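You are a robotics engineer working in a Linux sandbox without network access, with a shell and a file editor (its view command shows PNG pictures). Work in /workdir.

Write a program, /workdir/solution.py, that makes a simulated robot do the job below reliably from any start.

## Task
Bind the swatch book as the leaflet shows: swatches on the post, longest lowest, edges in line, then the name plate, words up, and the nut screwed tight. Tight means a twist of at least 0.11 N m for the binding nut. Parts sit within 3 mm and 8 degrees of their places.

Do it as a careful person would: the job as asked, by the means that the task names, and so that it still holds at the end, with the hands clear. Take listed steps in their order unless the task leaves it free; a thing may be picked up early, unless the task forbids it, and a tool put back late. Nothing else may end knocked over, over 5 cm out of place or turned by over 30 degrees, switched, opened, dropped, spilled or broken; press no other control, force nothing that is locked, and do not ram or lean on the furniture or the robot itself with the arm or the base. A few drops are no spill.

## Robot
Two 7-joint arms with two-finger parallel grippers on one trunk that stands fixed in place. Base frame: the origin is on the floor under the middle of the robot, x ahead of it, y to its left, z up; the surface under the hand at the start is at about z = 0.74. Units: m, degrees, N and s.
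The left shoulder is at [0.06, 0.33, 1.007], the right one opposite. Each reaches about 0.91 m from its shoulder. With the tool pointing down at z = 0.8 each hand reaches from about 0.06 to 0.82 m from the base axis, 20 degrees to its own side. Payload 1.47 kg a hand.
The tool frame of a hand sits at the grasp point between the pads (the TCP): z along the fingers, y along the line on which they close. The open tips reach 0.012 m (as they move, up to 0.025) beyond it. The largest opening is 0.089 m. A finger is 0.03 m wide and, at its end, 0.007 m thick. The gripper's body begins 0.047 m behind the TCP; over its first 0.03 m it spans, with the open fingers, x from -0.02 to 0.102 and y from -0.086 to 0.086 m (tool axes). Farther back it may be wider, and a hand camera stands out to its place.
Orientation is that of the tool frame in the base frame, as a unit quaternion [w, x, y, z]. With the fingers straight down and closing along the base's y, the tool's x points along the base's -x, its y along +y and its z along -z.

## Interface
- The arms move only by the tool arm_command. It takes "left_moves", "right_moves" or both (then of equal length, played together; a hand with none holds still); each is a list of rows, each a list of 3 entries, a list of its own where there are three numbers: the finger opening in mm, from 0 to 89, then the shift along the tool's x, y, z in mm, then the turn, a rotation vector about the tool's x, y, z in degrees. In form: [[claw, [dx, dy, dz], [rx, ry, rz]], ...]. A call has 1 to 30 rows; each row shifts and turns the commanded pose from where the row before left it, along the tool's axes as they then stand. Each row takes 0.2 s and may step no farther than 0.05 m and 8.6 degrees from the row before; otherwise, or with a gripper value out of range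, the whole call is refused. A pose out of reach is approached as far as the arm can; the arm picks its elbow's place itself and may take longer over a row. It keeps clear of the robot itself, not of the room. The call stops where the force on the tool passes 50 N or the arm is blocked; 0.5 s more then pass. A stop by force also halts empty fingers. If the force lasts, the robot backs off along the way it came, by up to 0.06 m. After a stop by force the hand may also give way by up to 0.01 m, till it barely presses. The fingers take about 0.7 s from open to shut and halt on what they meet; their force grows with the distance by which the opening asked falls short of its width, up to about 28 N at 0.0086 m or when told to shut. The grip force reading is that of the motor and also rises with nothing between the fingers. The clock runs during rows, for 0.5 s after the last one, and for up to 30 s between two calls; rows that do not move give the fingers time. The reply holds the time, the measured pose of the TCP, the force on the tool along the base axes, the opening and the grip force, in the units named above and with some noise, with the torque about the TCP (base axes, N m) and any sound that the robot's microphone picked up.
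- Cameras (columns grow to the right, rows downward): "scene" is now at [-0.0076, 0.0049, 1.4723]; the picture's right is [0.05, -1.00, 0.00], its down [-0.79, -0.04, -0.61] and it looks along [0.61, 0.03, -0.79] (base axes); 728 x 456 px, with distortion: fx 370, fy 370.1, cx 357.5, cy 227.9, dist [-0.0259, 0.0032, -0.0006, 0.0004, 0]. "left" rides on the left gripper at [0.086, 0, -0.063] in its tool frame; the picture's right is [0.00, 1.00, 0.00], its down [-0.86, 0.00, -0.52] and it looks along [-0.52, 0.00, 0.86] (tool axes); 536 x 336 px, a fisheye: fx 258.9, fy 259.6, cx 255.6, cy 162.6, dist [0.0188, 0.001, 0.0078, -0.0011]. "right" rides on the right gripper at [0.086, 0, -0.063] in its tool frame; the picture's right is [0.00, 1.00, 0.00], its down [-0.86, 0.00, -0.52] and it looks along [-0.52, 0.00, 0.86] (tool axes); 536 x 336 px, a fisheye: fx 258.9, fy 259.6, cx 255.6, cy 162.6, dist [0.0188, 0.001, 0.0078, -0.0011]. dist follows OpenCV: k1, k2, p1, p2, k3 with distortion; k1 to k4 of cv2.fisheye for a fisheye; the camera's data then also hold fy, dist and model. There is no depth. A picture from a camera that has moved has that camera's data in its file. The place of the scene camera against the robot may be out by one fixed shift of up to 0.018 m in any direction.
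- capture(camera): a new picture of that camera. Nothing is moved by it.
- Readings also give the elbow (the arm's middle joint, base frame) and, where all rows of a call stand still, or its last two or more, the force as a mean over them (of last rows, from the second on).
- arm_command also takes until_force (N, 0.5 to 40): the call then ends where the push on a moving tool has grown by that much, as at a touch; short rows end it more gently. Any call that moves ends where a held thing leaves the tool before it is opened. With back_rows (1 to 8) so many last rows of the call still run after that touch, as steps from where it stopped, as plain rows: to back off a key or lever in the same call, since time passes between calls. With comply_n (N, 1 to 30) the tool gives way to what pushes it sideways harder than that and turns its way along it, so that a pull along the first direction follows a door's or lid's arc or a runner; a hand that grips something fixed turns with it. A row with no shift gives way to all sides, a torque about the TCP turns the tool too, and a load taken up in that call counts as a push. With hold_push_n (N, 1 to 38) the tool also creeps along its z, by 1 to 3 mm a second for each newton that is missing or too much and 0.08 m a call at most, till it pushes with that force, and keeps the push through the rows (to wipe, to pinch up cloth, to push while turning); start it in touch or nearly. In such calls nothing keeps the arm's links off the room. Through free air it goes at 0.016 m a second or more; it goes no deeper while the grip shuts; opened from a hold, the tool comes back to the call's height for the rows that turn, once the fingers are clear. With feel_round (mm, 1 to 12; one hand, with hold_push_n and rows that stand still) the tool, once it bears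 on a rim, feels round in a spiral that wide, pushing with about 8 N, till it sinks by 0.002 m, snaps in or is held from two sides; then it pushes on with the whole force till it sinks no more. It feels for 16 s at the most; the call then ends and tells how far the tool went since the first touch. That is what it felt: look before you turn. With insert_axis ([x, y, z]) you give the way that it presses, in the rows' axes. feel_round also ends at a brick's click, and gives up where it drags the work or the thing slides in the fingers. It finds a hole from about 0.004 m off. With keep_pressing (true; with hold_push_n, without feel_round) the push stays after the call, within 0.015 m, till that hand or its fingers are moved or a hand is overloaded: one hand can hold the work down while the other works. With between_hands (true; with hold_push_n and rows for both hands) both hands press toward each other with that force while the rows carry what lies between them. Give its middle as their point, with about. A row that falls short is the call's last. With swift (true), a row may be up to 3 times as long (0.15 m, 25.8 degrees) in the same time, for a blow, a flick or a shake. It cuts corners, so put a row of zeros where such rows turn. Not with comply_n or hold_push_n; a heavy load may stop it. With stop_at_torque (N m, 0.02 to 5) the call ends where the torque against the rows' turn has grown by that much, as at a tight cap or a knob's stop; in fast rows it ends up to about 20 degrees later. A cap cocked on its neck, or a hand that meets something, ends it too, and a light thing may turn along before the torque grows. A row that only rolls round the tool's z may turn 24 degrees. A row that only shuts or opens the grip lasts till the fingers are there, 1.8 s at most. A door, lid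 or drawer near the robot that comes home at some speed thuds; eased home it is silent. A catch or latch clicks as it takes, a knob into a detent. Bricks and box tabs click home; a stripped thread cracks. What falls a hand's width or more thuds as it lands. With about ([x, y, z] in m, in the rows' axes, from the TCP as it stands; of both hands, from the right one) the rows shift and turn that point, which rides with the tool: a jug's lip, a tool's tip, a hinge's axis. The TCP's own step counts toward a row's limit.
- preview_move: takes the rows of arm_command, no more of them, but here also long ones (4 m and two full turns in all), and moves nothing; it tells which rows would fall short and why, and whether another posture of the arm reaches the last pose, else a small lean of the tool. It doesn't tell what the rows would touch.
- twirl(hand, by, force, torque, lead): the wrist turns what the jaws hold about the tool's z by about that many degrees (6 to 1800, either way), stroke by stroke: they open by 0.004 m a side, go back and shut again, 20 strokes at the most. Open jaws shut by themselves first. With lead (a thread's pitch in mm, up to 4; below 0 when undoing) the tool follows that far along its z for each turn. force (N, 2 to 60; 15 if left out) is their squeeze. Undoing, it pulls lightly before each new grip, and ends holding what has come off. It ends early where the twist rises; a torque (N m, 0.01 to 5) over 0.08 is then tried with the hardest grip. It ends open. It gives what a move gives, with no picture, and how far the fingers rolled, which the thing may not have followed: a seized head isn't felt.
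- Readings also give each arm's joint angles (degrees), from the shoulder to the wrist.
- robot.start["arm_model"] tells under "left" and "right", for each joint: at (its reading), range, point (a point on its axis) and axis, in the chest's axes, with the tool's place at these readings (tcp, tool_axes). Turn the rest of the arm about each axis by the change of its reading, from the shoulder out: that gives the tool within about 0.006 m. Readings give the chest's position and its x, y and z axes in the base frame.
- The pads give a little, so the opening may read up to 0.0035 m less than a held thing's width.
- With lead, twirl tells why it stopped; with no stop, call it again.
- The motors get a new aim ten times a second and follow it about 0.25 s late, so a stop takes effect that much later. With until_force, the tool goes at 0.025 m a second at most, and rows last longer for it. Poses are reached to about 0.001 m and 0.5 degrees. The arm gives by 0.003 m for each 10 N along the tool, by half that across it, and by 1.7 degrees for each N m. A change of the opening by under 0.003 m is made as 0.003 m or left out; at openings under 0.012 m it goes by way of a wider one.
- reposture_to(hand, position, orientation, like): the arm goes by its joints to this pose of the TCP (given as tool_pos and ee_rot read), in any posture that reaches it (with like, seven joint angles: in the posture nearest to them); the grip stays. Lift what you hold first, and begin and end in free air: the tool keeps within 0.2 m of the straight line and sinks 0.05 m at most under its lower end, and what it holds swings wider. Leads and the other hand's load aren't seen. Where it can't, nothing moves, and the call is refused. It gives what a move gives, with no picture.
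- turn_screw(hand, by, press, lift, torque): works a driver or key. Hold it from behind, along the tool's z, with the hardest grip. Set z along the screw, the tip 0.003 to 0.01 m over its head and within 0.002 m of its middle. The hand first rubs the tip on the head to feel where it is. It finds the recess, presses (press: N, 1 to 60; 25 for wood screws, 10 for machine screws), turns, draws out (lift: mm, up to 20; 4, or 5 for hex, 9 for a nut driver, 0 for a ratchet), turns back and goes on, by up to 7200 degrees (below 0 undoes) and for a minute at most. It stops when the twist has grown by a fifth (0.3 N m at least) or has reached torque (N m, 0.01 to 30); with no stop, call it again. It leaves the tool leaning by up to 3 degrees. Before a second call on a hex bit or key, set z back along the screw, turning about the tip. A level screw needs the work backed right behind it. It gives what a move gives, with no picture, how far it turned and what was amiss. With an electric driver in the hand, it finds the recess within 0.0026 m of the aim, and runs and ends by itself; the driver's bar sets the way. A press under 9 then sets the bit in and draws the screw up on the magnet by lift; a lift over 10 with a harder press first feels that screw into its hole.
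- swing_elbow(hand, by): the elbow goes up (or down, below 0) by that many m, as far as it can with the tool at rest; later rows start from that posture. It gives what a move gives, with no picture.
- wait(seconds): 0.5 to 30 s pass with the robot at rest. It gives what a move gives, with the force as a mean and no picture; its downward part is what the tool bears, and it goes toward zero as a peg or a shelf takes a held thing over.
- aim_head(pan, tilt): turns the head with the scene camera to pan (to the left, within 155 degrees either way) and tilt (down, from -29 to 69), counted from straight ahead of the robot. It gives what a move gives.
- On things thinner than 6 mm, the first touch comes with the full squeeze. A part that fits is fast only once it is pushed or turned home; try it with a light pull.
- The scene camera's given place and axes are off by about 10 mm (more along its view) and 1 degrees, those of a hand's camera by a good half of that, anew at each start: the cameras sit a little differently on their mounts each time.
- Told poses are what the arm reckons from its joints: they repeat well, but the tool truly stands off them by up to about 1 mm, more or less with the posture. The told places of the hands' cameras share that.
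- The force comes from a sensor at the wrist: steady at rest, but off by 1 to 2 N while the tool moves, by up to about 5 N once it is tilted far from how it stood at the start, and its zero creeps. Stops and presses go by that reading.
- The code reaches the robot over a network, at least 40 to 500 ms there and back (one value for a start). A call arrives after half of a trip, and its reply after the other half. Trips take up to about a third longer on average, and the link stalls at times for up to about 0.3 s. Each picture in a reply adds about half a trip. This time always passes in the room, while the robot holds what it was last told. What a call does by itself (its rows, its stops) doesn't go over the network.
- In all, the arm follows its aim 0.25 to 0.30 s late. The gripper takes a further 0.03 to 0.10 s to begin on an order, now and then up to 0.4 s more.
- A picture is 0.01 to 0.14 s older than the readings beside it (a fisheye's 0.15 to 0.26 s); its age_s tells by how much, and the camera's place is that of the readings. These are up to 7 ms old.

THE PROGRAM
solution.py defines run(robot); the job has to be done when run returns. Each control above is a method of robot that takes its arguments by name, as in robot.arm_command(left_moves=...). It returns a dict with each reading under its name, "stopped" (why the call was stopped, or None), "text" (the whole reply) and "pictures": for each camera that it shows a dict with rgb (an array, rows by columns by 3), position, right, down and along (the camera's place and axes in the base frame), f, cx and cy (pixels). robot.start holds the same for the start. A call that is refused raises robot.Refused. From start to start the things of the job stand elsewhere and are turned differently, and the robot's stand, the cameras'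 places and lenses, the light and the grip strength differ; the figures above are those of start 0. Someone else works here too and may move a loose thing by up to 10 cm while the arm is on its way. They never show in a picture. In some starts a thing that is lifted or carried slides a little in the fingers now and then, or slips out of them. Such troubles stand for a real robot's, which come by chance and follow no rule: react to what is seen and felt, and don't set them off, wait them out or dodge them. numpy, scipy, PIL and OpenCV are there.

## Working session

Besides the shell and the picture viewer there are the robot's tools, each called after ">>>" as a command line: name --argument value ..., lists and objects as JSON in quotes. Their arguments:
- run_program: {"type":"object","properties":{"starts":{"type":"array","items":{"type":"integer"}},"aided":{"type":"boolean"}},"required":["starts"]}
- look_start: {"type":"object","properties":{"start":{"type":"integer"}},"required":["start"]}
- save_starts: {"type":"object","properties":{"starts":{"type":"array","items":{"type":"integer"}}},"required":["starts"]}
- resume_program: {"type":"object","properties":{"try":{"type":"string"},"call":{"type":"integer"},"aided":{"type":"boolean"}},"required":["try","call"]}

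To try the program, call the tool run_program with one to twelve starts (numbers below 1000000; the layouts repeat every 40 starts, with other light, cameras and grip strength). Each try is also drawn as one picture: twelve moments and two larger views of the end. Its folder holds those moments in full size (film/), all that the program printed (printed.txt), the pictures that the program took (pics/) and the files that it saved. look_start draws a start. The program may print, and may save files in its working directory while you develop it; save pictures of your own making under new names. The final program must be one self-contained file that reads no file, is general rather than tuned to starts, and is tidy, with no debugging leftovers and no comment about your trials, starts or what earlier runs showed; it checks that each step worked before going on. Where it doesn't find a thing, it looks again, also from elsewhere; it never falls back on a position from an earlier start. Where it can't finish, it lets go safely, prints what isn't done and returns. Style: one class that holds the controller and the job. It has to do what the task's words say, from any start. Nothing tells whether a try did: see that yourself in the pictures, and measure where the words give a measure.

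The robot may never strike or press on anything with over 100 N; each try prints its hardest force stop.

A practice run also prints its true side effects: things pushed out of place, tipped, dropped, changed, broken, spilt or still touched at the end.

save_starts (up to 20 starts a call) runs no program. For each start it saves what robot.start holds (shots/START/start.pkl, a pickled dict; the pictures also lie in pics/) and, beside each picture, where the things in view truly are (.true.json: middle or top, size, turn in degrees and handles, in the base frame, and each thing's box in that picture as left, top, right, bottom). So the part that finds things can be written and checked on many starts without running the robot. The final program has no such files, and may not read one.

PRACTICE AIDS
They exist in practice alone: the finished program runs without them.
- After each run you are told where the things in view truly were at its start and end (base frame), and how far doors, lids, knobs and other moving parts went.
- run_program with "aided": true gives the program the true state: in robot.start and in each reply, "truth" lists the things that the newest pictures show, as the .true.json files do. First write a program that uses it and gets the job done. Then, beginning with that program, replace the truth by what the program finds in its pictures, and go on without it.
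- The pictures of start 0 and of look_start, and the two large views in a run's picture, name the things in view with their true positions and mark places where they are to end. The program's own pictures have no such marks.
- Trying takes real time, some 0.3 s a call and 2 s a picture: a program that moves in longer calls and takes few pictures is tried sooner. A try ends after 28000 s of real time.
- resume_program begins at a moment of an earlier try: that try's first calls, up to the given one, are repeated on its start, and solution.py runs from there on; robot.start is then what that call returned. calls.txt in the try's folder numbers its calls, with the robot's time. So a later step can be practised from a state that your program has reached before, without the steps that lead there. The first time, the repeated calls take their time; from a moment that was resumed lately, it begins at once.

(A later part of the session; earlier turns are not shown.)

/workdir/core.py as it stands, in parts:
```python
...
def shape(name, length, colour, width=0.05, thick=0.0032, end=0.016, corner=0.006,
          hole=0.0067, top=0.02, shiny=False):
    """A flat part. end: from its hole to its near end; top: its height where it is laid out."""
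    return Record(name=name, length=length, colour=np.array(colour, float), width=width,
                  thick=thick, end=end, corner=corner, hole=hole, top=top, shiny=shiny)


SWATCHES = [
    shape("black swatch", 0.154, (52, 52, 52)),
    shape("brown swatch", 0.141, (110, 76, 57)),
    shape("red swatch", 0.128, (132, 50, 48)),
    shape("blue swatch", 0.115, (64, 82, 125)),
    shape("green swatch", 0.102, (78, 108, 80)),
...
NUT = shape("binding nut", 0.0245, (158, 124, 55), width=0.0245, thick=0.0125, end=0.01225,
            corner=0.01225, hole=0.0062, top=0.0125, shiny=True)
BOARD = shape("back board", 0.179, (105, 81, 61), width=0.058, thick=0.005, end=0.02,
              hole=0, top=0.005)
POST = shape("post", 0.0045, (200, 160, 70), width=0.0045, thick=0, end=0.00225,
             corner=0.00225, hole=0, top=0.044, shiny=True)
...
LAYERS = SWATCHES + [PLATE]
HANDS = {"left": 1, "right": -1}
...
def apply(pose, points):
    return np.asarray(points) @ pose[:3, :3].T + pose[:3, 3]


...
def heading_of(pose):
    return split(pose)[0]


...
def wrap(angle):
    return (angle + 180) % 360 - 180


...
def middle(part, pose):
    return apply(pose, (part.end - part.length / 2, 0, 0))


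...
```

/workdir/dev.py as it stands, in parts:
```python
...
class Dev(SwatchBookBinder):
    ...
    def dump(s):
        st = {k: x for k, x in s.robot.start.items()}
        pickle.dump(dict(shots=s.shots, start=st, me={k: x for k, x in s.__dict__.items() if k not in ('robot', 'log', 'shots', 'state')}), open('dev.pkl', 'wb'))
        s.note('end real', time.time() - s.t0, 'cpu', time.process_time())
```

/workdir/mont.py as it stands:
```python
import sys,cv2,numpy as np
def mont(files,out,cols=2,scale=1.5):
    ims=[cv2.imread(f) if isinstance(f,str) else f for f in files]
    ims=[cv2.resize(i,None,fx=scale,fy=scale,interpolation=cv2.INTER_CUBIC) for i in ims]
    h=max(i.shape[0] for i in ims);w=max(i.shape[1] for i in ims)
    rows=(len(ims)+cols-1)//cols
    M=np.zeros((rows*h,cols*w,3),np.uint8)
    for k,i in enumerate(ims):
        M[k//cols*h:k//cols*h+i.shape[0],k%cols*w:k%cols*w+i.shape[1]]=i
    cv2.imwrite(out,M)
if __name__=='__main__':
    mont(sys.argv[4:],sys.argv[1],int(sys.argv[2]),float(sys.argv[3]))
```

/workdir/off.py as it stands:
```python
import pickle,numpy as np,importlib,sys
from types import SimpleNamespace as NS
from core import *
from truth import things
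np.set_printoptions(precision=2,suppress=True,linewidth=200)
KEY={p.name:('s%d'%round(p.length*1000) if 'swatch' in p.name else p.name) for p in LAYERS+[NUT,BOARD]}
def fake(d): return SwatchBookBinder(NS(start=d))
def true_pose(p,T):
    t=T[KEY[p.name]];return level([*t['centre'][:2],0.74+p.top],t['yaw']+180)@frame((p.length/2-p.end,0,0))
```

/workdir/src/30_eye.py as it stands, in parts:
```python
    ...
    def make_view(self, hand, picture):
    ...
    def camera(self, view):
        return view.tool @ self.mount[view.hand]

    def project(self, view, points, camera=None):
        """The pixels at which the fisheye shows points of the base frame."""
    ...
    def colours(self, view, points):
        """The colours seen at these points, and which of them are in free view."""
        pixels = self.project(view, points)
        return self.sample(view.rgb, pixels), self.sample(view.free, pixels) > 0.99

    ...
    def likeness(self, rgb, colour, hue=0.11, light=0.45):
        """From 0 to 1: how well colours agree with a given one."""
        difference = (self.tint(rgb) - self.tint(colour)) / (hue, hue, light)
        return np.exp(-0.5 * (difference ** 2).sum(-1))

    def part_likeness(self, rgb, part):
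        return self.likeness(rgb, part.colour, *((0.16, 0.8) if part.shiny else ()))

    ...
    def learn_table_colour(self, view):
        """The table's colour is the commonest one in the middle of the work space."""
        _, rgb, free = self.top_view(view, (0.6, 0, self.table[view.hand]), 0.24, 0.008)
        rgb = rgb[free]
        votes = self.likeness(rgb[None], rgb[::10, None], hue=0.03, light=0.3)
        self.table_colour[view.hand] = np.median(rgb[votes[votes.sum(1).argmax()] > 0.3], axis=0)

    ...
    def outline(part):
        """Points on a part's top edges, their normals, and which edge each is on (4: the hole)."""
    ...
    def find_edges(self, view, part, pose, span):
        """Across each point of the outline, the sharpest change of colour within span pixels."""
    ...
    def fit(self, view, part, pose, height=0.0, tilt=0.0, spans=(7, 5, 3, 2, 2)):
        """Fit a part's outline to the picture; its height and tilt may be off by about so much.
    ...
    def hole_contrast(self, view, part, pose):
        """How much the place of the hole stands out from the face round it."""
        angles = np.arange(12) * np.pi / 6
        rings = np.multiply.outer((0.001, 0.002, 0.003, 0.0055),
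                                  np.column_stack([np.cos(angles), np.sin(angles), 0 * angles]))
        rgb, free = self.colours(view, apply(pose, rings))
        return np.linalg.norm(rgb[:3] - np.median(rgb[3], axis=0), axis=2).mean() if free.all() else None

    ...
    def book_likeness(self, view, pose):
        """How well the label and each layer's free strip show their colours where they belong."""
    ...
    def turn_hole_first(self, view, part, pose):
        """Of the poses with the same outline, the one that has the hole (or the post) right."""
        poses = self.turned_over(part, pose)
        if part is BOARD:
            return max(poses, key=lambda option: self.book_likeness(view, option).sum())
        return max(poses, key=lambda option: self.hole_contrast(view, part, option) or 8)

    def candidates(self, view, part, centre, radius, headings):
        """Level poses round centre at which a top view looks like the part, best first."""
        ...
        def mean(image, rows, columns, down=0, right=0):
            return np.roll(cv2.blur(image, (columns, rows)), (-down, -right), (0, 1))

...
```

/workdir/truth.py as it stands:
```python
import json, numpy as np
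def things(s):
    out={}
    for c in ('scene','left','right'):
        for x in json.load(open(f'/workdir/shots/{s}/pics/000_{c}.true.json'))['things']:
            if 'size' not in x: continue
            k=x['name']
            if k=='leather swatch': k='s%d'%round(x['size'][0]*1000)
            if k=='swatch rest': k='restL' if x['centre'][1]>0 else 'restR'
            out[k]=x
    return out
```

>>> run_program --starts '[0,3,30]' --aided true

```text
start 0: the program ran to its end; ended at 67 s after 26 calls; force stops 0; side effects: none; picture: runs/007_start0/film.png
truly, at the start (base frame, m): back board middle [0.586, 0.029, 0.762], turned 91.0 degrees; leather swatch middle [0.592, -0.173, 0.758], turned -94.0 degrees; leather swatch middle [0.521, 0.235, 0.758], turned -90.0 degrees; leather swatch middle [0.436, -0.161, 0.758], turned -94.0 degrees; leather swatch middle [0.677, 0.235, 0.758], turned -90.0 degrees; leather swatch middle [0.443, 0.234, 0.758], turned -90.0 degrees; leather swatch middle [0.67, -0.179, 0.758], turned -94.0 degrees; leather swatch middle [0.599, 0.235, 0.758], turned -90.0 degrees; leather swatch middle [0.514, -0.167, 0.758], turned -94.0 degrees; name plate middle [0.483, 0.108, 0.758], turned -96.0 degrees; binding nut middle [0.457, -0.002, 0.746], turned 173.0 degrees; swatch rest middle [0.56, 0.235, 0.748], turned -90.0 degrees; plate block middle [0.483, 0.108, 0.748], turned -96.0 degrees; swatch rest middle [0.553, -0.17, 0.748], turned -94.0 degrees; brown mailer left inner wall middle [0.59, -0.391, 0.741], turned to 0.0 degrees (shut 90.0, open 0.0); brown mailer left wall top middle [0.59, -0.425, 0.741], turned to 0.0 degrees (shut 90.0, open 0.0)
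truly, at the end (base frame, m): back board middle [0.586, 0.029, 0.762], turned 91.0 degrees; leather swatch middle [0.592, -0.173, 0.758], turned -94.0 degrees; leather swatch middle [0.521, 0.235, 0.758], turned -90.0 degrees; leather swatch middle [0.436, -0.161, 0.758], turned -94.0 degrees; leather swatch middle [0.677, 0.235, 0.758], turned -90.0 degrees; leather swatch middle [0.443, 0.234, 0.758], turned -90.0 degrees; leather swatch middle [0.67, -0.179, 0.758], turned -94.0 degrees; leather swatch middle [0.599, 0.235, 0.758], turned -90.0 degrees; leather swatch middle [0.514, -0.167, 0.758], turned -94.0 degrees; name plate middle [0.483, 0.108, 0.758], turned -96.0 degrees; binding nut middle [0.457, -0.002, 0.746], turned 173.0 degrees; pronged buckle middle [0.61, 0.62, 0.762], turned -2.0 degrees; plate block middle [0.483, 0.108, 0.748], turned -96.0 degrees; swatch rest middle [0.56, 0.235, 0.748], turned -90.0 degrees; pronged buckle middle [0.61, 0.68, 0.762], turned 2.0 degrees; pronged buckle middle [0.7, 0.62, 0.762], turned 3.0 degrees
truly, parts that move: brown mailer left inner wall turns from 90 (shut) to 0 (open) degrees: 0 at the start, 0 to 0 on the way, 0 at the end; brown mailer left wall top turns from 90 (shut) to 0 (open) degrees: 0 at the start, 0 to 0 on the way, 0 at the end; brown mailer left front ear turns from 90 (shut) to 0 (open) degrees: -0 at the start, -0 to -0 on the way, -0 at the end; brown mailer front wall turns from 90 (shut) to 0 (open) degrees: 0 at the start, 0 to 0 on the way, 0 at the end; brown mailer left outer wall turns from 90 (shut) to 0 (open) degrees: -0 at the start, -0 to -0 on the way, -0 at the end

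start 3: the program ran to its end; ended at 76 s after 27 calls; force stops 0; side effects: none; picture: runs/007_start3/film.png
truly, at the start (base frame, m): back board middle [0.703, 0.104, 0.762], turned 169.0 degrees; leather swatch middle [0.695, -0.112, 0.758], turned -109.0 degrees; leather swatch middle [0.573, 0.295, 0.758], turned -92.0 degrees; leather swatch middle [0.547, -0.062, 0.758], turned -109.0 degrees; leather swatch middle [0.729, 0.29, 0.758], turned -92.0 degrees; leather swatch middle [0.495, 0.298, 0.758], turned -92.0 degrees; leather swatch middle [0.769, -0.137, 0.758], turned -109.0 degrees; leather swatch middle [0.651, 0.293, 0.758], turned -92.0 degrees; leather swatch middle [0.621, -0.087, 0.758], turned -109.0 degrees; name plate middle [0.565, 0.155, 0.758], turned -94.0 degrees; binding nut middle [0.476, 0.145, 0.746], turned 111.0 degrees; plate block middle [0.565, 0.155, 0.748], turned -94.0 degrees; swatch rest middle [0.612, 0.294, 0.748], turned -92.0 degrees; swatch rest middle [0.658, -0.1, 0.748], turned -109.0 degrees
truly, at the end (base frame, m): back board middle [0.703, 0.104, 0.762], turned 169.0 degrees; leather swatch middle [0.695, -0.112, 0.758], turned -109.0 degrees; leather swatch middle [0.573, 0.295, 0.758], turned -92.0 degrees; leather swatch middle [0.547, -0.062, 0.758], turned -109.0 degrees; leather swatch middle [0.729, 0.29, 0.758], turned -92.0 degrees; leather swatch middle [0.495, 0.298, 0.758], turned -92.0 degrees; leather swatch middle [0.769, -0.137, 0.758], turned -109.0 degrees; leather swatch middle [0.651, 0.293, 0.758], turned -92.0 degrees; leather swatch middle [0.621, -0.087, 0.758], turned -109.0 degrees; name plate middle [0.565, 0.155, 0.758], turned -94.0 degrees;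 binding nut middle [0.476, 0.145, 0.746], turned 111.0 degrees; swatch rest middle [0.612, 0.294, 0.748], turned -92.0 degrees; plate block middle [0.565, 0.155, 0.748], turned -94.0 degrees; swatch rest middle [0.658, -0.1, 0.748], turned -109.0 degrees; pronged buckle middle [0.66, 0.67, 0.762], turned -2.0 degrees; pronged buckle middle [0.66, 0.73, 0.762], turned 2.0 degrees
truly, parts that move: brown mailer left front ear turns from 90 (shut) to 0 (open) degrees: -0 at the start, -0 to -0 on the way, -0 at the end; brown mailer front wall turns from 90 (shut) to 0 (open) degrees: 0 at the start, 0 to 0 on the way, 0 at the end; brown mailer left wall top turns from 90 (shut) to 0 (open) degrees: 0 at the start, 0 to 0 on the way, 0 at the end; brown mailer left outer wall turns from 90 (shut) to 0 (open) degrees: -0 at the start, -0 to -0 on the way, -0 at the end; brown mailer left inner wall turns from 90 (shut) to 0 (open) degrees: 0 at the start, 0 to 0 on the way, 0 at the end

start 30: the program ran to its end; ended at 68 s after 27 calls; force stops 0; side effects: none; picture: runs/007_start30/film.png
truly, at the start (base frame, m): back board middle [0.759, -0.055, 0.762], turned 65.0 degrees; leather swatch middle [0.669, -0.286, 0.758], turned -82.0 degrees; leather swatch middle [0.575, 0.15, 0.758], turned -90.0 degrees; leather swatch middle [0.515, -0.308, 0.758], turned -82.0 degrees; leather swatch middle [0.731, 0.151, 0.758], turned -90.0 degrees; leather swatch middle [0.497, 0.149, 0.758], turned -90.0 degrees; leather swatch middle [0.746, -0.276, 0.758], turned -82.0 degrees; leather swatch middle [0.653, 0.15, 0.758], turned -90.0 degrees; leather swatch middle [0.592, -0.297, 0.758], turned -82.0 degrees; name plate middle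 [0.646, -0.078, 0.758], turned -77.0 degrees; binding nut middle [0.584, 0.012, 0.746], turned -158.0 degrees; swatch rest middle [0.614, 0.15, 0.748], turned -90.0 degrees; swatch rest middle [0.631, -0.292, 0.748], turned -82.0 degrees; plate block middle [0.646, -0.078, 0.748], turned -77.0 degrees
truly, at the end (base frame, m): back board middle [0.759, -0.055, 0.762], turned 65.0 degrees; leather swatch middle [0.669, -0.286, 0.758], turned -82.0 degrees; leather swatch middle [0.575, 0.15, 0.758], turned -90.0 degrees; leather swatch middle [0.515, -0.308, 0.758], turned -82.0 degrees; leather swatch middle [0.731, 0.151, 0.758], turned -90.0 degrees; leather swatch middle [0.497, 0.149, 0.758], turned -90.0 degrees; leather swatch middle [0.746, -0.276, 0.758], turned -82.0 degrees; leather swatch middle [0.653, 0.15, 0.758], turned -90.0 degrees; leather swatch middle [0.592, -0.297, 0.758], turned -82.0 degrees; name plate middle [0.646, -0.078, 0.758], turned -77.0 degrees; binding nut middle [0.584, 0.012, 0.746], turned -158.0 degrees; pronged buckle middle [0.66, 0.52, 0.762], turned -2.0 degrees; pronged buckle middle [0.66, 0.58, 0.762], turned 2.0 degrees; plate block middle [0.646, -0.078, 0.748], turned -77.0 degrees; swatch rest middle [0.614, 0.15, 0.748], turned -90.0 degrees; buckle rest middle [0.705, 0.58, 0.749], turned -90.0 degrees
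truly, parts that move: brown mailer left front ear turns from 90 (shut) to 0 (open) degrees: -0 at the start, -0 to -0 on the way, -0 at the end; brown mailer left inner wall turns from 90 (shut) to 0 (open) degrees: 0 at the start, 0 to 0 on the way, 0 at the end; brown mailer left wall top turns from 90 (shut) to 0 (open) degrees: 0 at the start, 0 to 0 on the way, 0 at the end; brown mailer left outer wall turns from 90 (shut) to 0 (open) degrees: -0 at the start, -0 to -0 on the way, -0 at the end
```

```bash
cd /workdir; export OMP_NUM_THREADS=1 OPENBLAS_NUM_THREADS=1; for s in 0 3 30; do cat runs/007_start$s/dev.txt; done
cat >> off.py <<'E'
import cv2,glob
from mont import mont
def load(run):
    D=pickle.load(open(glob.glob(f'/workdir/runs/{run}*/dev.pkl')[0],'rb'));return D
def restore(D,i,final=True):
    s=D['shots'][i];b=fake(D['start']);b.note=print;b.state=s['state'];b.mount=dict(D['me']['mount']);b.table=dict(D['me']['table']);b.table_colour=D['me']['table_colour']
    if not final: b.mount[s['hand']]=s['mount']
    b.stacked=s['stacked'];b.places=dict(s['places']);b.held[s['hand']]=s['held']
    if s['held']: s['held'].part=[p for p in LAYERS+[NUT,BOARD] if p.name==s['held'].part.name][0]
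    return b,b.make_view(s['hand'],s['pic'])
def truths(T):
    out={}
    for x in T or []:
        if 'size' in x: out['s%d'%round(x['size'][0]*1000) if x['name']=='leather swatch' else x['name']]=x
    return out
def draw(b,v,items=(),k=1,mask=False,crop=None):
    im=v.rgb[...,::-1].astype(np.uint8).copy()
    if mask: im[v.free<1]=im[v.free<1]//2+np.uint8([100,0,0])
    x0,y0,x1,y1=crop or (0,0,im.shape[1],im.shape[0]);x0=max(0,x0);y0=max(0,y0)
    im=cv2.resize(im[y0:y1,x0:x1],None,fx=k,fy=k,interpolation=cv2.INTER_CUBIC)
    for part,pose in items:
        if pose is None: continue
        for p in b.project(v,apply(pose,b.outline(part)[0])): cv2.circle(im,(int(round((p[0]-x0+.5)*k-.5)),int(round((p[1]-y0+.5)*k-.5))),0 if k<3 else 1,(0,255,255) if part is not POST else (255,0,255),-1)
    return im
E
python3 - <<'E'
from off import *
D=load('007_start3/');ims=[]
for i in range(12):
    b,v=restore(D,i);ims.append(draw(b,v,[(p,D['me']['places'].get(p.name)) for p in SWATCHES],mask=True))
mont(ims,'v/a.png',3,1)
E
```

```text
4 look 0 left run/survey/look_at j [ 128  -15 -106   98  -15   78  -65]
10 look 1 left run/survey/look_at j [ 129  -19 -116  117  -21   56  -47]
14 look 2 left run/survey/look_at j [ 137  -11 -123  108  -10   67   18]
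18 look 3 left run/survey/look_at j [ 152  -17 -135  113  -14   56  114]
21 look 4 left run/survey/look_at j [ 140  -10 -125  100   -9   74   77]
21 calibrated left 6 [-2.2 -6.6  3.8 -2.1  3.2 -7.8] 0.2124
33 look 5 left <module>/run/look_at j [ 174  -43 -110   68  -40   93  -36]
40 look 6 right run/survey/look_at j [ 68   9 -58  99   8  76 -82]
46 look 7 right run/survey/look_at j [ 76   7 -60 124   8  52 -59]
50 look 8 right run/survey/look_at j [ 79   2 -60 114   2  66  18]
54 look 9 right run/survey/look_at j [ 87  23 -71 117  25  58  94]
58 look 10 right run/survey/look_at j [ 98   4 -81 107   4  72  76]
58 calibrated right 5 [-3.2  6.   8.   5.   5.2 -4.5] 0.1759
66 look 11 right <module>/run/look_at j [ 58  33 -37  66  19  87 -65]
66 end real 51.1171 cpu 11.0801
4 look 0 left run/survey/look_at j [ 28   5 -16  99   2  76 -77]
10 look 1 left run/survey/look_at j [ 21  11 -20 115   5  54 -72]
14 look 2 left run/survey/look_at j [ 27   8 -23 106   3  67   2]
19 look 3 left run/survey/look_at j [ 37  15 -32 112  10  55  90]
22 look 4 left run/survey/look_at j [ 32   8 -30  99   4  74  61]
22 calibrated left 5 [ 0.3  7.9 -5.3  0.  -0.2  0.7] 0.1668
39 look 5 left <module>/run/look_at j [ 38  28  -6  66   3  85 -56]
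50 look 6 right run/survey/look_at j [  6   5   9  99  -1  76 -75]
56 look 7 right run/survey/look_at j [ 11  38   6  75  -4  67 -52]
60 look 8 right run/survey/look_at j [20 40 -5 58  3 82 16]
65 look 9 right run/survey/look_at j [ 32  45 -21  65  15  72 102]
68 look 10 right run/survey/look_at j [ 24  44 -16  45  11  91  73]
68 calibrated right 3 [ 3.4 -3.5 15.4 -0.7  0.4  1.7] 0.2018
75 look 11 right <module>/run/look_at j [ 27  27  11  69  -5  84 -53]
75 end real 52.5865 cpu 8.999
4 look 0 left run/survey/look_at j [ 30   5 -17  99   2  76 -78]
9 look 1 left run/survey/look_at j [ 31  15 -15 110   4  55 -56]
12 look 2 left run/survey/look_at j [ 41  14 -24  98   6  69  15]
16 look 3 left run/survey/look_at j [ 52  23 -34 102  15  59 102]
18 look 4 left run/survey/look_at j [ 46  15 -32  91   8  76  73]
18 calibrated left 5 [ 0.3 -6.9 10.2 -0.7 -0.5 -2.9] 0.1645
34 look 5 left <module>/run/look_at j [ 40  26  -8  70   4  84 -58]
45 look 6 right run/survey/look_at j [ 30   5 -16  99   2  76 -77]
50 look 7 right run/survey/look_at j [ 22  23 -24 100  11  59 -76]
54 look 8 right run/survey/look_at j [ 33  23 -36  90  14  72  -5]
58 look 9 right run/survey/look_at j [ 45  33 -48  95  26  64  80]
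60 look 10 right run/survey/look_at j [ 37  26 -45  82  18  80  52]
60 calibrated right 6 [-5.4 -1.7  2.2 -0.7 -0.7 -1.3] 0.136
68 look 11 right <module>/run/look_at j [ 46  28 -16  68   8  85 -60]
68 end real 49.9546 cpu 10.3825Traceback (most recent call last):
  File "<stdin>", line 2, in <module>
  File "/workdir/off.py", line 13, in load
    D=pickle.load(open(glob.glob(f'/workdir/runs/{run}*/dev.pkl')[0],'rb'));return D
                       ~~~~~~~~~~~~~~~~~~~~~~~~~~~~~~~~~~~~~~~~~~^^^
IndexError: list index out of range
```

View /workdir/v/a.png

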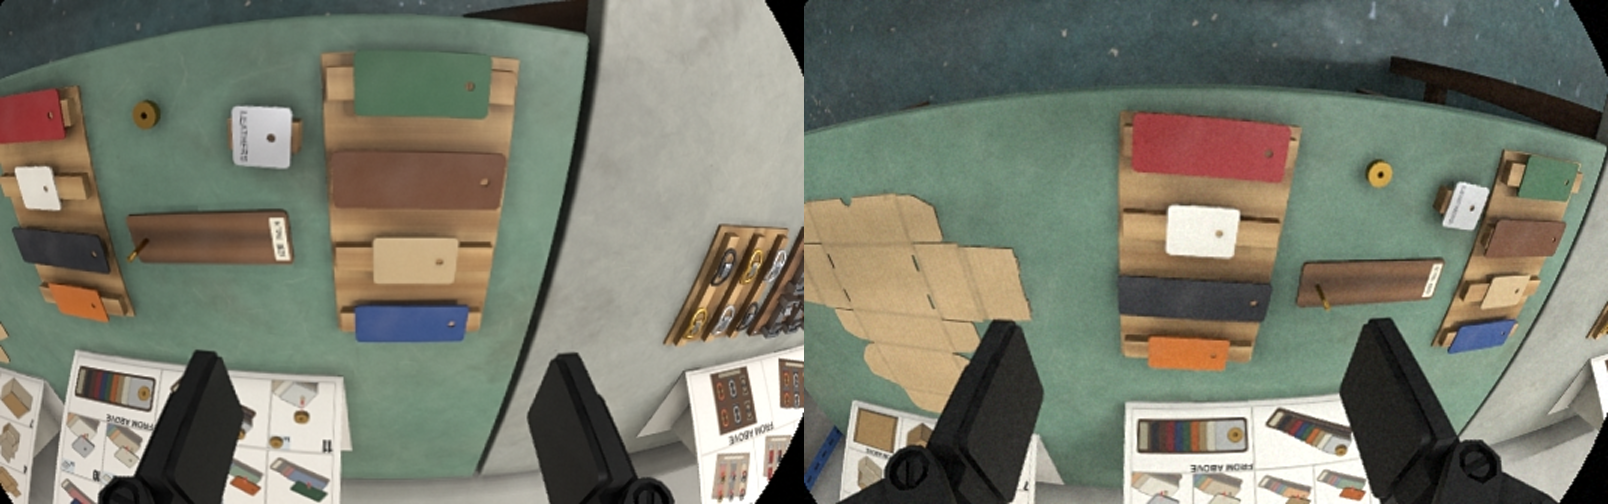

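```bash
cd /workdir; export OMP_NUM_THREADS=1 OPENBLAS_NUM_THREADS=1; sed -i "s#glob.glob(f'/workdir/runs/{run}\*/dev.pkl')\[0\]#f'/workdir/runs/{run}/dev.pkl'#" off.py
python3 - <<'E'
from off import *
D=load('007_start3');ims=[]
for i in range(12):
    b,v=restore(D,i);ims.append(draw(b,v,[(p,D['me']['places'].get(p.name)) for p in SWATCHES],mask=True))
mont(ims,'v/a.png',3,1)
for s in (0,3,30):
    D=load('007_start%d'%s);T=things(s)
    for p in SWATCHES:
        q=D['me']['places'].get(p.name)
        if q is not None: t=true_pose(p,T);print(s,p.name,(q[:3,3]-t[:3,3])*1000,'%.1f'%wrap(heading_of(q)-heading_of(t)))
E
```

```text
0 black swatch [-0.82  2.22  0.  ] 0.7
0 brown swatch [-1.19 -0.38  0.  ] 1.3
0 red swatch [-0.82 -0.9   0.  ] 0.8
0 blue swatch [-0.62  3.22  0.  ] 1.3
0 green swatch [-0.71 -1.31  0.  ] 1.4
0 orange swatch [-0.35  3.83  0.  ] 0.6
0 tan swatch [-125.85 -477.13    0.  ] 85.9
0 white swatch [-0.31  0.63  0.  ] 0.7
3 black swatch [-0.6  -1.07  0.  ] -0.3
3 brown swatch [-1.38 -0.12  0.  ] 0.4
3 blue swatch [-0.95  0.61  0.  ] 0.4
3 green swatch [-1.33 -1.04  0.  ] 0.4
3 orange swatch [-0.88 -1.55  0.  ] -0.2
3 tan swatch [ -42.37 -457.91    0.  ] -113.0
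3 white swatch [-60.07 235.54   0.  ] 15.0
30 black swatch [-0.77 -0.22  0.  ] 0.1
30 brown swatch [  35.65 -441.16    0.  ] 8.1
30 red swatch [-1.34 -0.18  0.  ] 0.0
30 blue swatch [0.46 0.   0.  ] 0.4
30 green swatch [0.32 0.36 0.  ] 0.4
30 orange swatch [-0.57  0.97  0.  ] 0.1
30 tan swatch [  21.52 -647.28    0.  ] -89.0
30 white swatch [-1.   -0.05  0.  ] 0.1
```

View /workdir/v/a.png

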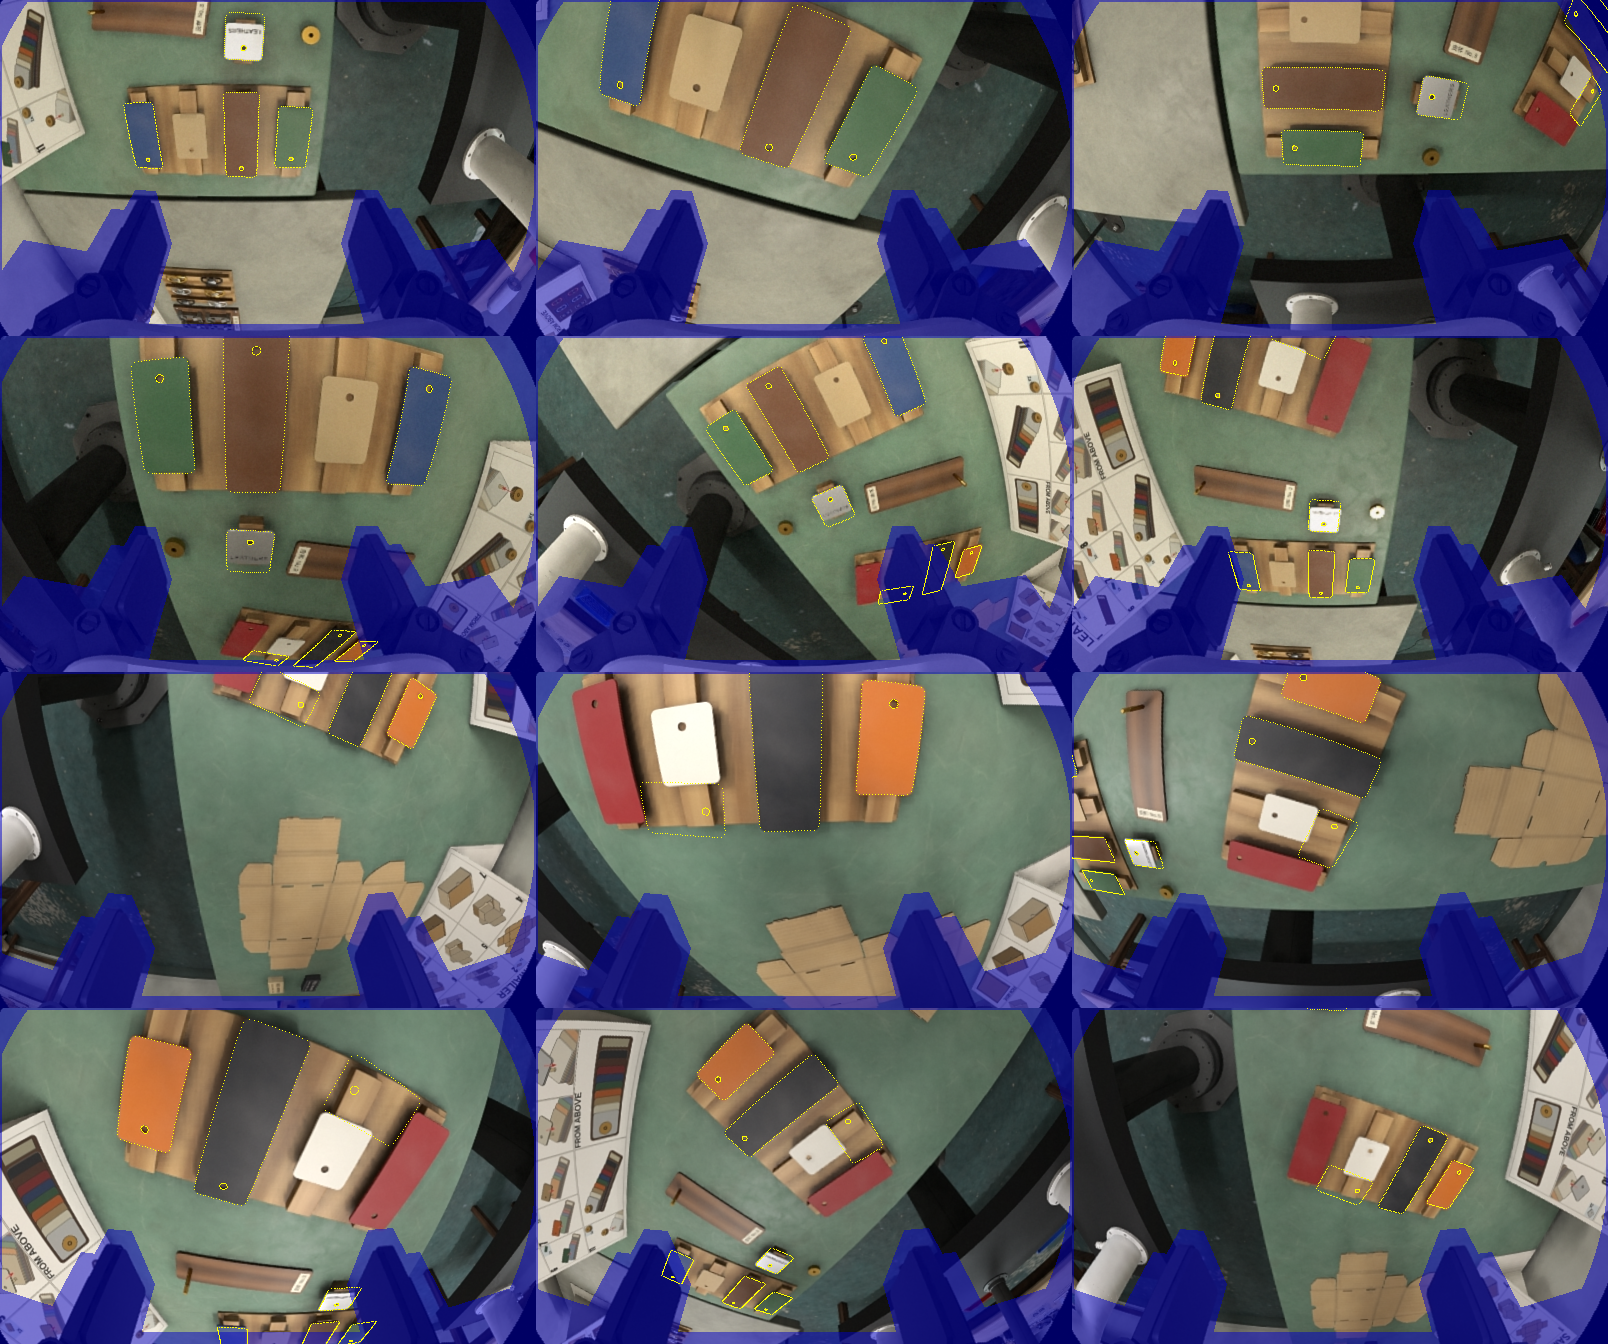

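```bash
cd /workdir; export OMP_NUM_THREADS=1 OPENBLAS_NUM_THREADS=1; cat > t_stat.py <<'E'
from off import *
out=[]
def feats(b,v,p,pose):
    f=b.find_edges(v,p,pose,2);hits=f.sharp*(abs(f.offset)<1+f.wall/2)
    P,N,K=b.outline(p);corner=(K<4)&(abs(N[:,0]*N[:,1])>.1)
    sides=[hits[f.seen&(K==e)].sum()/max((f.seen&(K==e)).sum(),3) for e in range(5)]
    rgb,free=b.colours(v,apply(pose,P-0.0035*N))
    med=np.median(rgb[free&(K<4)],axis=0) if (free&(K<4)).any() else p.colour
    lk=b.likeness(rgb,med,hue=.08,light=.3);lk2=b.part_likeness(rgb,p)
    face=[lk[free&(K==e)].mean() if (free&(K==e)).any() else 0 for e in range(4)]
    return dict(sides=sides[:4],hole=sides[4],holeseen=f.seen[K==4].mean() if p.hole else 0,corner=hits[corner&f.seen].mean() if (corner&f.seen).any() else 0,face=face,nom=lk2[free].mean() if free.any() else 0,seen=f.seen.mean(),hc=b.hole_contrast(v,p,pose) or 0,book=b.book_likeness(v,pose)[0])
def do(b,v,T,tag,slack):
    for p in LAYERS+[NUT,BOARD]:
        if KEY[p.name] not in T: continue
        tp=true_pose(p,T)
        for score,pose in b.candidates(v,p,(0.58,0.1*HANDS[v.hand],0.74+p.top),0.33,[0] if p is NUT else range(0,180,4)):
            pose=b.turn_hole_first(v,p,pose);pose,sup=b.fit(v,p,pose,height=slack,spans=(4,3,2,2));pose=b.turn_hole_first(v,p,pose)
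            ok=np.linalg.norm(middle(p,pose)[:2]-middle(p,tp)[:2])<.025 and (p is NUT or abs(wrap(2*(heading_of(pose)-heading_of(tp))))<16)
            out.append(dict(tag=tag,part=p.name,ok=ok,flip=abs(wrap(heading_of(pose)-heading_of(tp)))>20,score=score,sup=sup,dz=pose[2,3]-tp[2,3],dist=np.linalg.norm(pose[:3,3]-b.camera(v)[:3,3]),cal=slack<.005,**feats(b,v,p,pose)))
k=int(sys.argv[1])
for s in range(k,40,2):
    d=pickle.load(open(f'shots/{s}/start.pkl','rb'));T=things(s);b=fake(d)
    for h in HANDS:
        v=b.make_view(h,d['pictures'][h]);b.learn_table_colour(v);do(b,v,T,(s,h),.01)
for s in (0,3,30):
    D=load('007_start%d'%s)
    for i in range(k,12,2):
        b,v=restore(D,i);do(b,v,things(s),(s,i),.004)
pickle.dump(out,open(f'v/stat{k}.pkl','wb'))
E
python3 t_stat.py 0 & python3 t_stat.py 1; wait
python3 - <<'E'
from off import *
R=sum([pickle.load(open(f'v/stat{k}.pkl','rb')) for k in (0,1)],[])
for r in R: r['mins']=min(r['sides']);r['minf']=min(r['face']);r['adz']=abs(r['dz'])*1000
keys=['score','sup','mins','corner','hole','minf','nom','adz','hc','book']
print(keys)
for p in LAYERS+[NUT,BOARD]:
    G=[r for r in R if r['part']==p.name and r['ok'] and r['seen']>.95 and r['dist']<.45];F=[r for r in R if r['part']==p.name and not r['ok'] and r['sup']>.5]
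    print(p.name,len(G),len(F),'flips',sum(r['flip'] for r in G) if p is not NUT else '')
    print('  true  2%',np.percentile([[r[k] for k in keys] for r in G],2,axis=0))
    print('  true 15%',np.percentile([[r[k] for k in keys] for r in G],15,axis=0))
    if F: print('  false max',np.max([[r[k] for k in keys] for r in F],axis=0))
E
```

```text
['score', 'sup', 'mins', 'corner', 'hole', 'minf', 'nom', 'adz', 'hc', 'book']
black swatch 47 69 flips 17
  true  2% [0.4  0.42 0.   0.25 0.04 0.   0.42 0.12 3.39 0.06]
  true 15% [0.46 0.48 0.   0.25 0.11 0.   0.6  0.32 4.12 0.09]
  false max [ 0.79  0.98  0.94  1.    1.    0.74  0.87 35.43 47.3   0.91]
brown swatch 60 189 flips 5
  true  2% [0.41 0.46 0.   0.15 0.   0.   0.43 0.18 3.18 0.  ]
  true 15% [0.5  0.68 0.07 0.5  0.12 0.23 0.56 0.45 8.32 0.16]
  false max [ 0.88  1.    1.    1.    1.    0.88  0.87 46.61 82.98  0.88]
red swatch 97 38 flips 27
  true  2% [0.25 0.41 0.   0.25 0.13 0.   0.17 0.07 9.37 0.  ]
  true 15% [ 0.33  0.48  0.    0.25  0.42  0.    0.38  0.36 14.26  0.11]
  false max [ 0.65  0.76  0.22  0.8   0.89  0.17  0.57 12.84 33.52  0.49]
blue swatch 41 56 flips 17
  true  2% [0.32 0.38 0.   0.25 0.06 0.   0.32 0.15 6.68 0.  ]
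  true 15% [ 0.41  0.52  0.    0.25  0.36  0.    0.41  0.81 12.48  0.1 ]
  false max [ 0.68  0.81  0.57  1.    1.    0.01  0.49  9.61 51.17  0.95]
green swatch 102 64 flips 41
  true  2% [0.3  0.52 0.   0.19 0.02 0.   0.3  0.04 6.47 0.  ]
  true 15% [0.47 0.58 0.02 0.26 0.23 0.   0.48 0.37 8.97 0.17]
  false max [ 0.6   0.77  0.38  1.    0.93  0.94  0.59 32.32 86.28  0.95]
orange swatch 34 104 flips 5
  true  2% [0.24 0.48 0.   0.25 0.   0.   0.17 0.12 3.28 0.  ]
  true 15% [0.39 0.59 0.   0.38 0.06 0.   0.3  0.32 4.64 0.  ]
  false max [ 0.53  0.75  0.59  0.99  1.    0.08  0.44 30.94 60.63  0.92]
tan swatch 41 214 flips 0
  true  2% [ 0.73  1.    0.98  1.    0.84  0.95  0.75  0.14 38.5   0.  ]
  true 15% [ 0.77  1.    1.    1.    1.    0.97  0.81  0.32 51.24  0.08]
  false max [ 0.74  0.9   0.59  1.    1.    0.98  0.96 33.38 89.04  0.85]
white swatch 51 221 flips 0
  true  2% [ 0.64  1.    1.    1.    1.    0.95  0.66  0.45 55.76  0.  ]
  true 15% [ 0.83  1.    1.    1.    1.    0.98  0.83  0.95 77.04  0.12]
  false max [  0.94   0.96   0.91   1.     1.     0.99   0.99  18.33 264.87   0.98]
name plate 79 214 flips 0
  true  2% [ 0.71  1.    1.    1.    0.98  0.91  0.73  0.08 52.52  0.  ]
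  true 15% [ 0.83  1.    1.    1.    1.    0.95  0.84  0.64 73.74  0.01]
  false max [  0.93   1.     1.     1.     1.     1.     0.97  18.06 118.96   0.99]
binding nut 96 8 flips 
  true  2% [ 0.11  0.35  0.11  0.3   0.36  0.    0.18  0.02 20.34  0.  ]
  true 15% [ 0.13  0.61  0.38  0.59  0.64  0.    0.34  0.22 30.65  0.  ]
  false max [ 0.27  0.97  0.88  1.    1.    0.92  0.53  3.07 56.27  0.26]
back board 23 223 flips 1
  true  2% [0.66 0.78 0.28 0.5  0.   0.   0.35 0.2  8.99 0.37]
  true 15% [ 0.85  0.94  0.87  0.62  0.    0.01  0.48  1.25 24.29  0.83]
  false max [ 0.78  0.98  0.95  0.98  0.    0.79  0.76 42.94 89.14  0.98]
```

```bash
cd /workdir; export OMP_NUM_THREADS=1 OPENBLAS_NUM_THREADS=1; python3 - <<'E'
from off import *
R=sum([pickle.load(open(f'v/stat{k}.pkl','rb')) for k in (0,1)],[])
for r in R: r['mins']=min(r['sides']);r['minf']=min(r['face']);r['adz']=abs(r['dz'])*1000
keys=['score','sup','mins','corner','hole','minf','nom','adz','hc','book','seen']
print(keys)
for p in LAYERS+[NUT,BOARD]:
    best={}
    for r in R:
        if r['part']==p.name and r['ok'] and (r['tag'] not in best or r['sup']>best[r['tag']]['sup']): best[r['tag']]=r
    G=[r for r in best.values() if r['seen']>.95 and r['dist']<.45]
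    F=[r for r in R if r['part']==p.name and not r['ok'] and r['mins']>.5 and (r['minf']>.5 or p in (NUT,BOARD) if False else r['minf']>.5 or p is NUT or p is BOARD)]
    print(p.name,len(G),len(F),'flips',sum(r['flip'] for r in G) if p is not NUT else '')
    print('  true min',np.min([[r[k] for k in keys] for r in G],axis=0))
    print('  true 10%',np.percentile([[r[k] for k in keys] for r in G],10,axis=0))
    for r in sorted(F,key=lambda r:-r['mins']*(r['minf'] if p is not BOARD else r['book']))[:4]: print('    F',r['tag'],np.array([r[k] for k in keys]))
E
```

```text
['score', 'sup', 'mins', 'corner', 'hole', 'minf', 'nom', 'adz', 'hc', 'book', 'seen']
black swatch 28 0 flips 0
  true min [ 0.6   0.9   0.58  0.76  0.5   0.41  0.45  0.12 20.56  0.    0.96]
  true 10% [ 0.74  0.91  0.63  0.92  0.91  0.63  0.71  0.26 30.66  0.09  1.  ]
brown swatch 47 35 flips 1
  true min [0.44 0.73 0.   0.38 0.   0.17 0.39 0.06 3.14 0.   0.96]
  true 10% [0.73 0.81 0.51 0.71 0.38 0.32 0.67 0.31 8.61 0.16 1.  ]
    F (27, 'right') [ 0.38  0.98  0.94  0.88  0.67  0.88  0.35 26.34 57.24  0.27  1.  ]
    F (13, 'left') [ 0.46  1.    1.    1.    0.43  0.81  0.72 35.36  9.83  0.31  1.  ]
    F (26, 'left') [ 0.51  1.    0.98  0.88  0.21  0.83  0.44 31.72 18.36  0.16  1.  ]
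    F (0, 9) [ 0.42  0.99  0.94  0.88  0.51  0.84  0.49 13.56 54.72  0.2   1.  ]
red swatch 52 0 flips 0
  true min [ 0.11  0.96  0.82  0.88  0.7   0.43  0.12  0.04 19.44  0.    0.99]
  true 10% [ 0.48  0.98  0.94  0.88  0.9   0.53  0.42  0.3  26.59  0.08  1.  ]
blue swatch 18 0 flips 0
  true min [ 0.65  0.99  0.98  0.88  0.9   0.8   0.47  0.03 35.66  0.    0.99]
  true 10% [ 0.68  1.    1.    1.    1.    0.83  0.55  0.29 40.95  0.07  1.  ]
green swatch 51 0 flips 0
  true min [ 0.46  0.79  0.22  0.71  0.51  0.82  0.39  0.03 16.57  0.13  1.  ]
  true 10% [ 0.7   0.9   0.66  0.88  0.9   0.87  0.71  0.26 26.66  0.17  1.  ]
orange swatch 22 0 flips 0
  true min [ 0.36  1.    0.99  1.    0.7   0.63  0.28  0.1  17.45  0.    1.  ]
  true 10% [ 0.56  1.    1.    1.    0.7   0.68  0.31  0.33 29.65  0.    1.  ]
tan swatch 41 2 flips 0
  true min [ 0.68  0.99  0.96  1.    0.8   0.95  0.71  0.11 28.85  0.    1.  ]
  true 10% [ 0.77  1.    1.    1.    1.    0.96  0.8   0.21 49.02  0.02  1.  ]
    F (0, 11) [ 0.61  0.75  0.59  0.57  0.4   0.71  0.6   6.29 40.59  0.03  1.  ]
    F (27, 'right') [0.6  0.75 0.5  0.54 0.   0.74 0.54 9.42 4.37 0.   1.  ]
white swatch 51 14 flips 0
  true min [ 0.62  1.    1.    1.    1.    0.95  0.62  0.37 55.37  0.    0.98]
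  true 10% [ 0.82  1.    1.    1.    1.    0.98  0.8   0.72 73.24  0.09  1.  ]
    F (2, 'left') [ 0.64  0.77  0.68  0.74  0.71  0.86  0.87  1.49 25.76  0.66  1.  ]
    F (39, 'left') [ 0.57  0.76  0.64  0.62  0.53  0.84  0.82  2.24 11.42  0.92  1.  ]
    F (0, 'left') [ 0.72  0.74  0.71  0.38  0.6   0.74  0.88  4.97 18.34  0.83  1.  ]
    F (10, 'left') [ 0.58  0.79  0.59  0.75  0.83  0.84  0.79  0.29 22.62  0.69  1.  ]
name plate 79 27 flips 0
  true min [ 0.63  0.86  0.55  0.87  0.9   0.9   0.65  0.04 29.22  0.    1.  ]
  true 10% [ 0.81  1.    1.    1.    1.    0.94  0.82  0.52 69.09  0.    1.  ]
    F (30, 'left') [ 0.7   0.91  0.81  0.5   0.68  0.89  0.8   0.74 15.9   0.    1.  ]
    F (0, 'left') [ 0.87  0.91  0.76  0.5   0.8   0.86  0.93  5.58 29.75  0.    1.  ]
    F (19, 'left') [ 0.63  0.84  0.75  0.36  0.65  0.84  0.87  1.56 12.8   0.23  1.  ]
    F (31, 'left') [ 0.81  0.86  0.81  0.25  0.9   0.74  0.95  4.94 39.56  0.19  1.  ]
binding nut 56 5 flips 
  true min [ 0.14  1.    1.    1.    1.    0.58  0.13  0.   56.39  0.    1.  ]
  true 10% [ 0.45  1.    1.    1.    1.    0.79  0.62  0.23 73.82  0.    1.  ]
    F (0, 5) [ 0.1   0.97  0.88  1.    1.    0.92  0.43  0.43 51.7   0.09  1.  ]
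    F (0, 6) [ 0.11  0.94  0.75  1.    1.    0.87  0.44  0.57 56.27  0.12  1.  ]
    F (17, 'right') [ 0.12  0.97  0.88  0.96  0.65  0.12  0.46  2.52 36.26  0.07  1.  ]
    F (25, 'right') [ 0.13  0.85  0.65  0.83  0.68  0.12  0.53  2.94 23.97  0.18  1.  ]
back board 22 58 flips 0
  true min [ 0.78  0.78  0.2   0.5   0.    0.    0.31  0.14 15.87  0.61  0.95]
  true 10% [ 0.84  0.94  0.86  0.62  0.    0.    0.42  0.56 24.08  0.81  1.  ]
    F (21, 'right') [ 0.63  0.84  0.8   0.39  0.    0.    0.07 17.77 19.1   0.65  1.  ]
    F (0, 5) [ 0.65  0.83  0.63  0.27  0.    0.    0.11 19.02 37.36  0.6   1.  ]
    F (4, 'right') [ 0.58  0.84  0.74  0.75  0.    0.01  0.11  1.28 25.39  0.5   1.  ]
    F (29, 'left') [ 0.53  0.83  0.74  0.43  0.    0.    0.11  6.41 33.46  0.44  1.  ]
```

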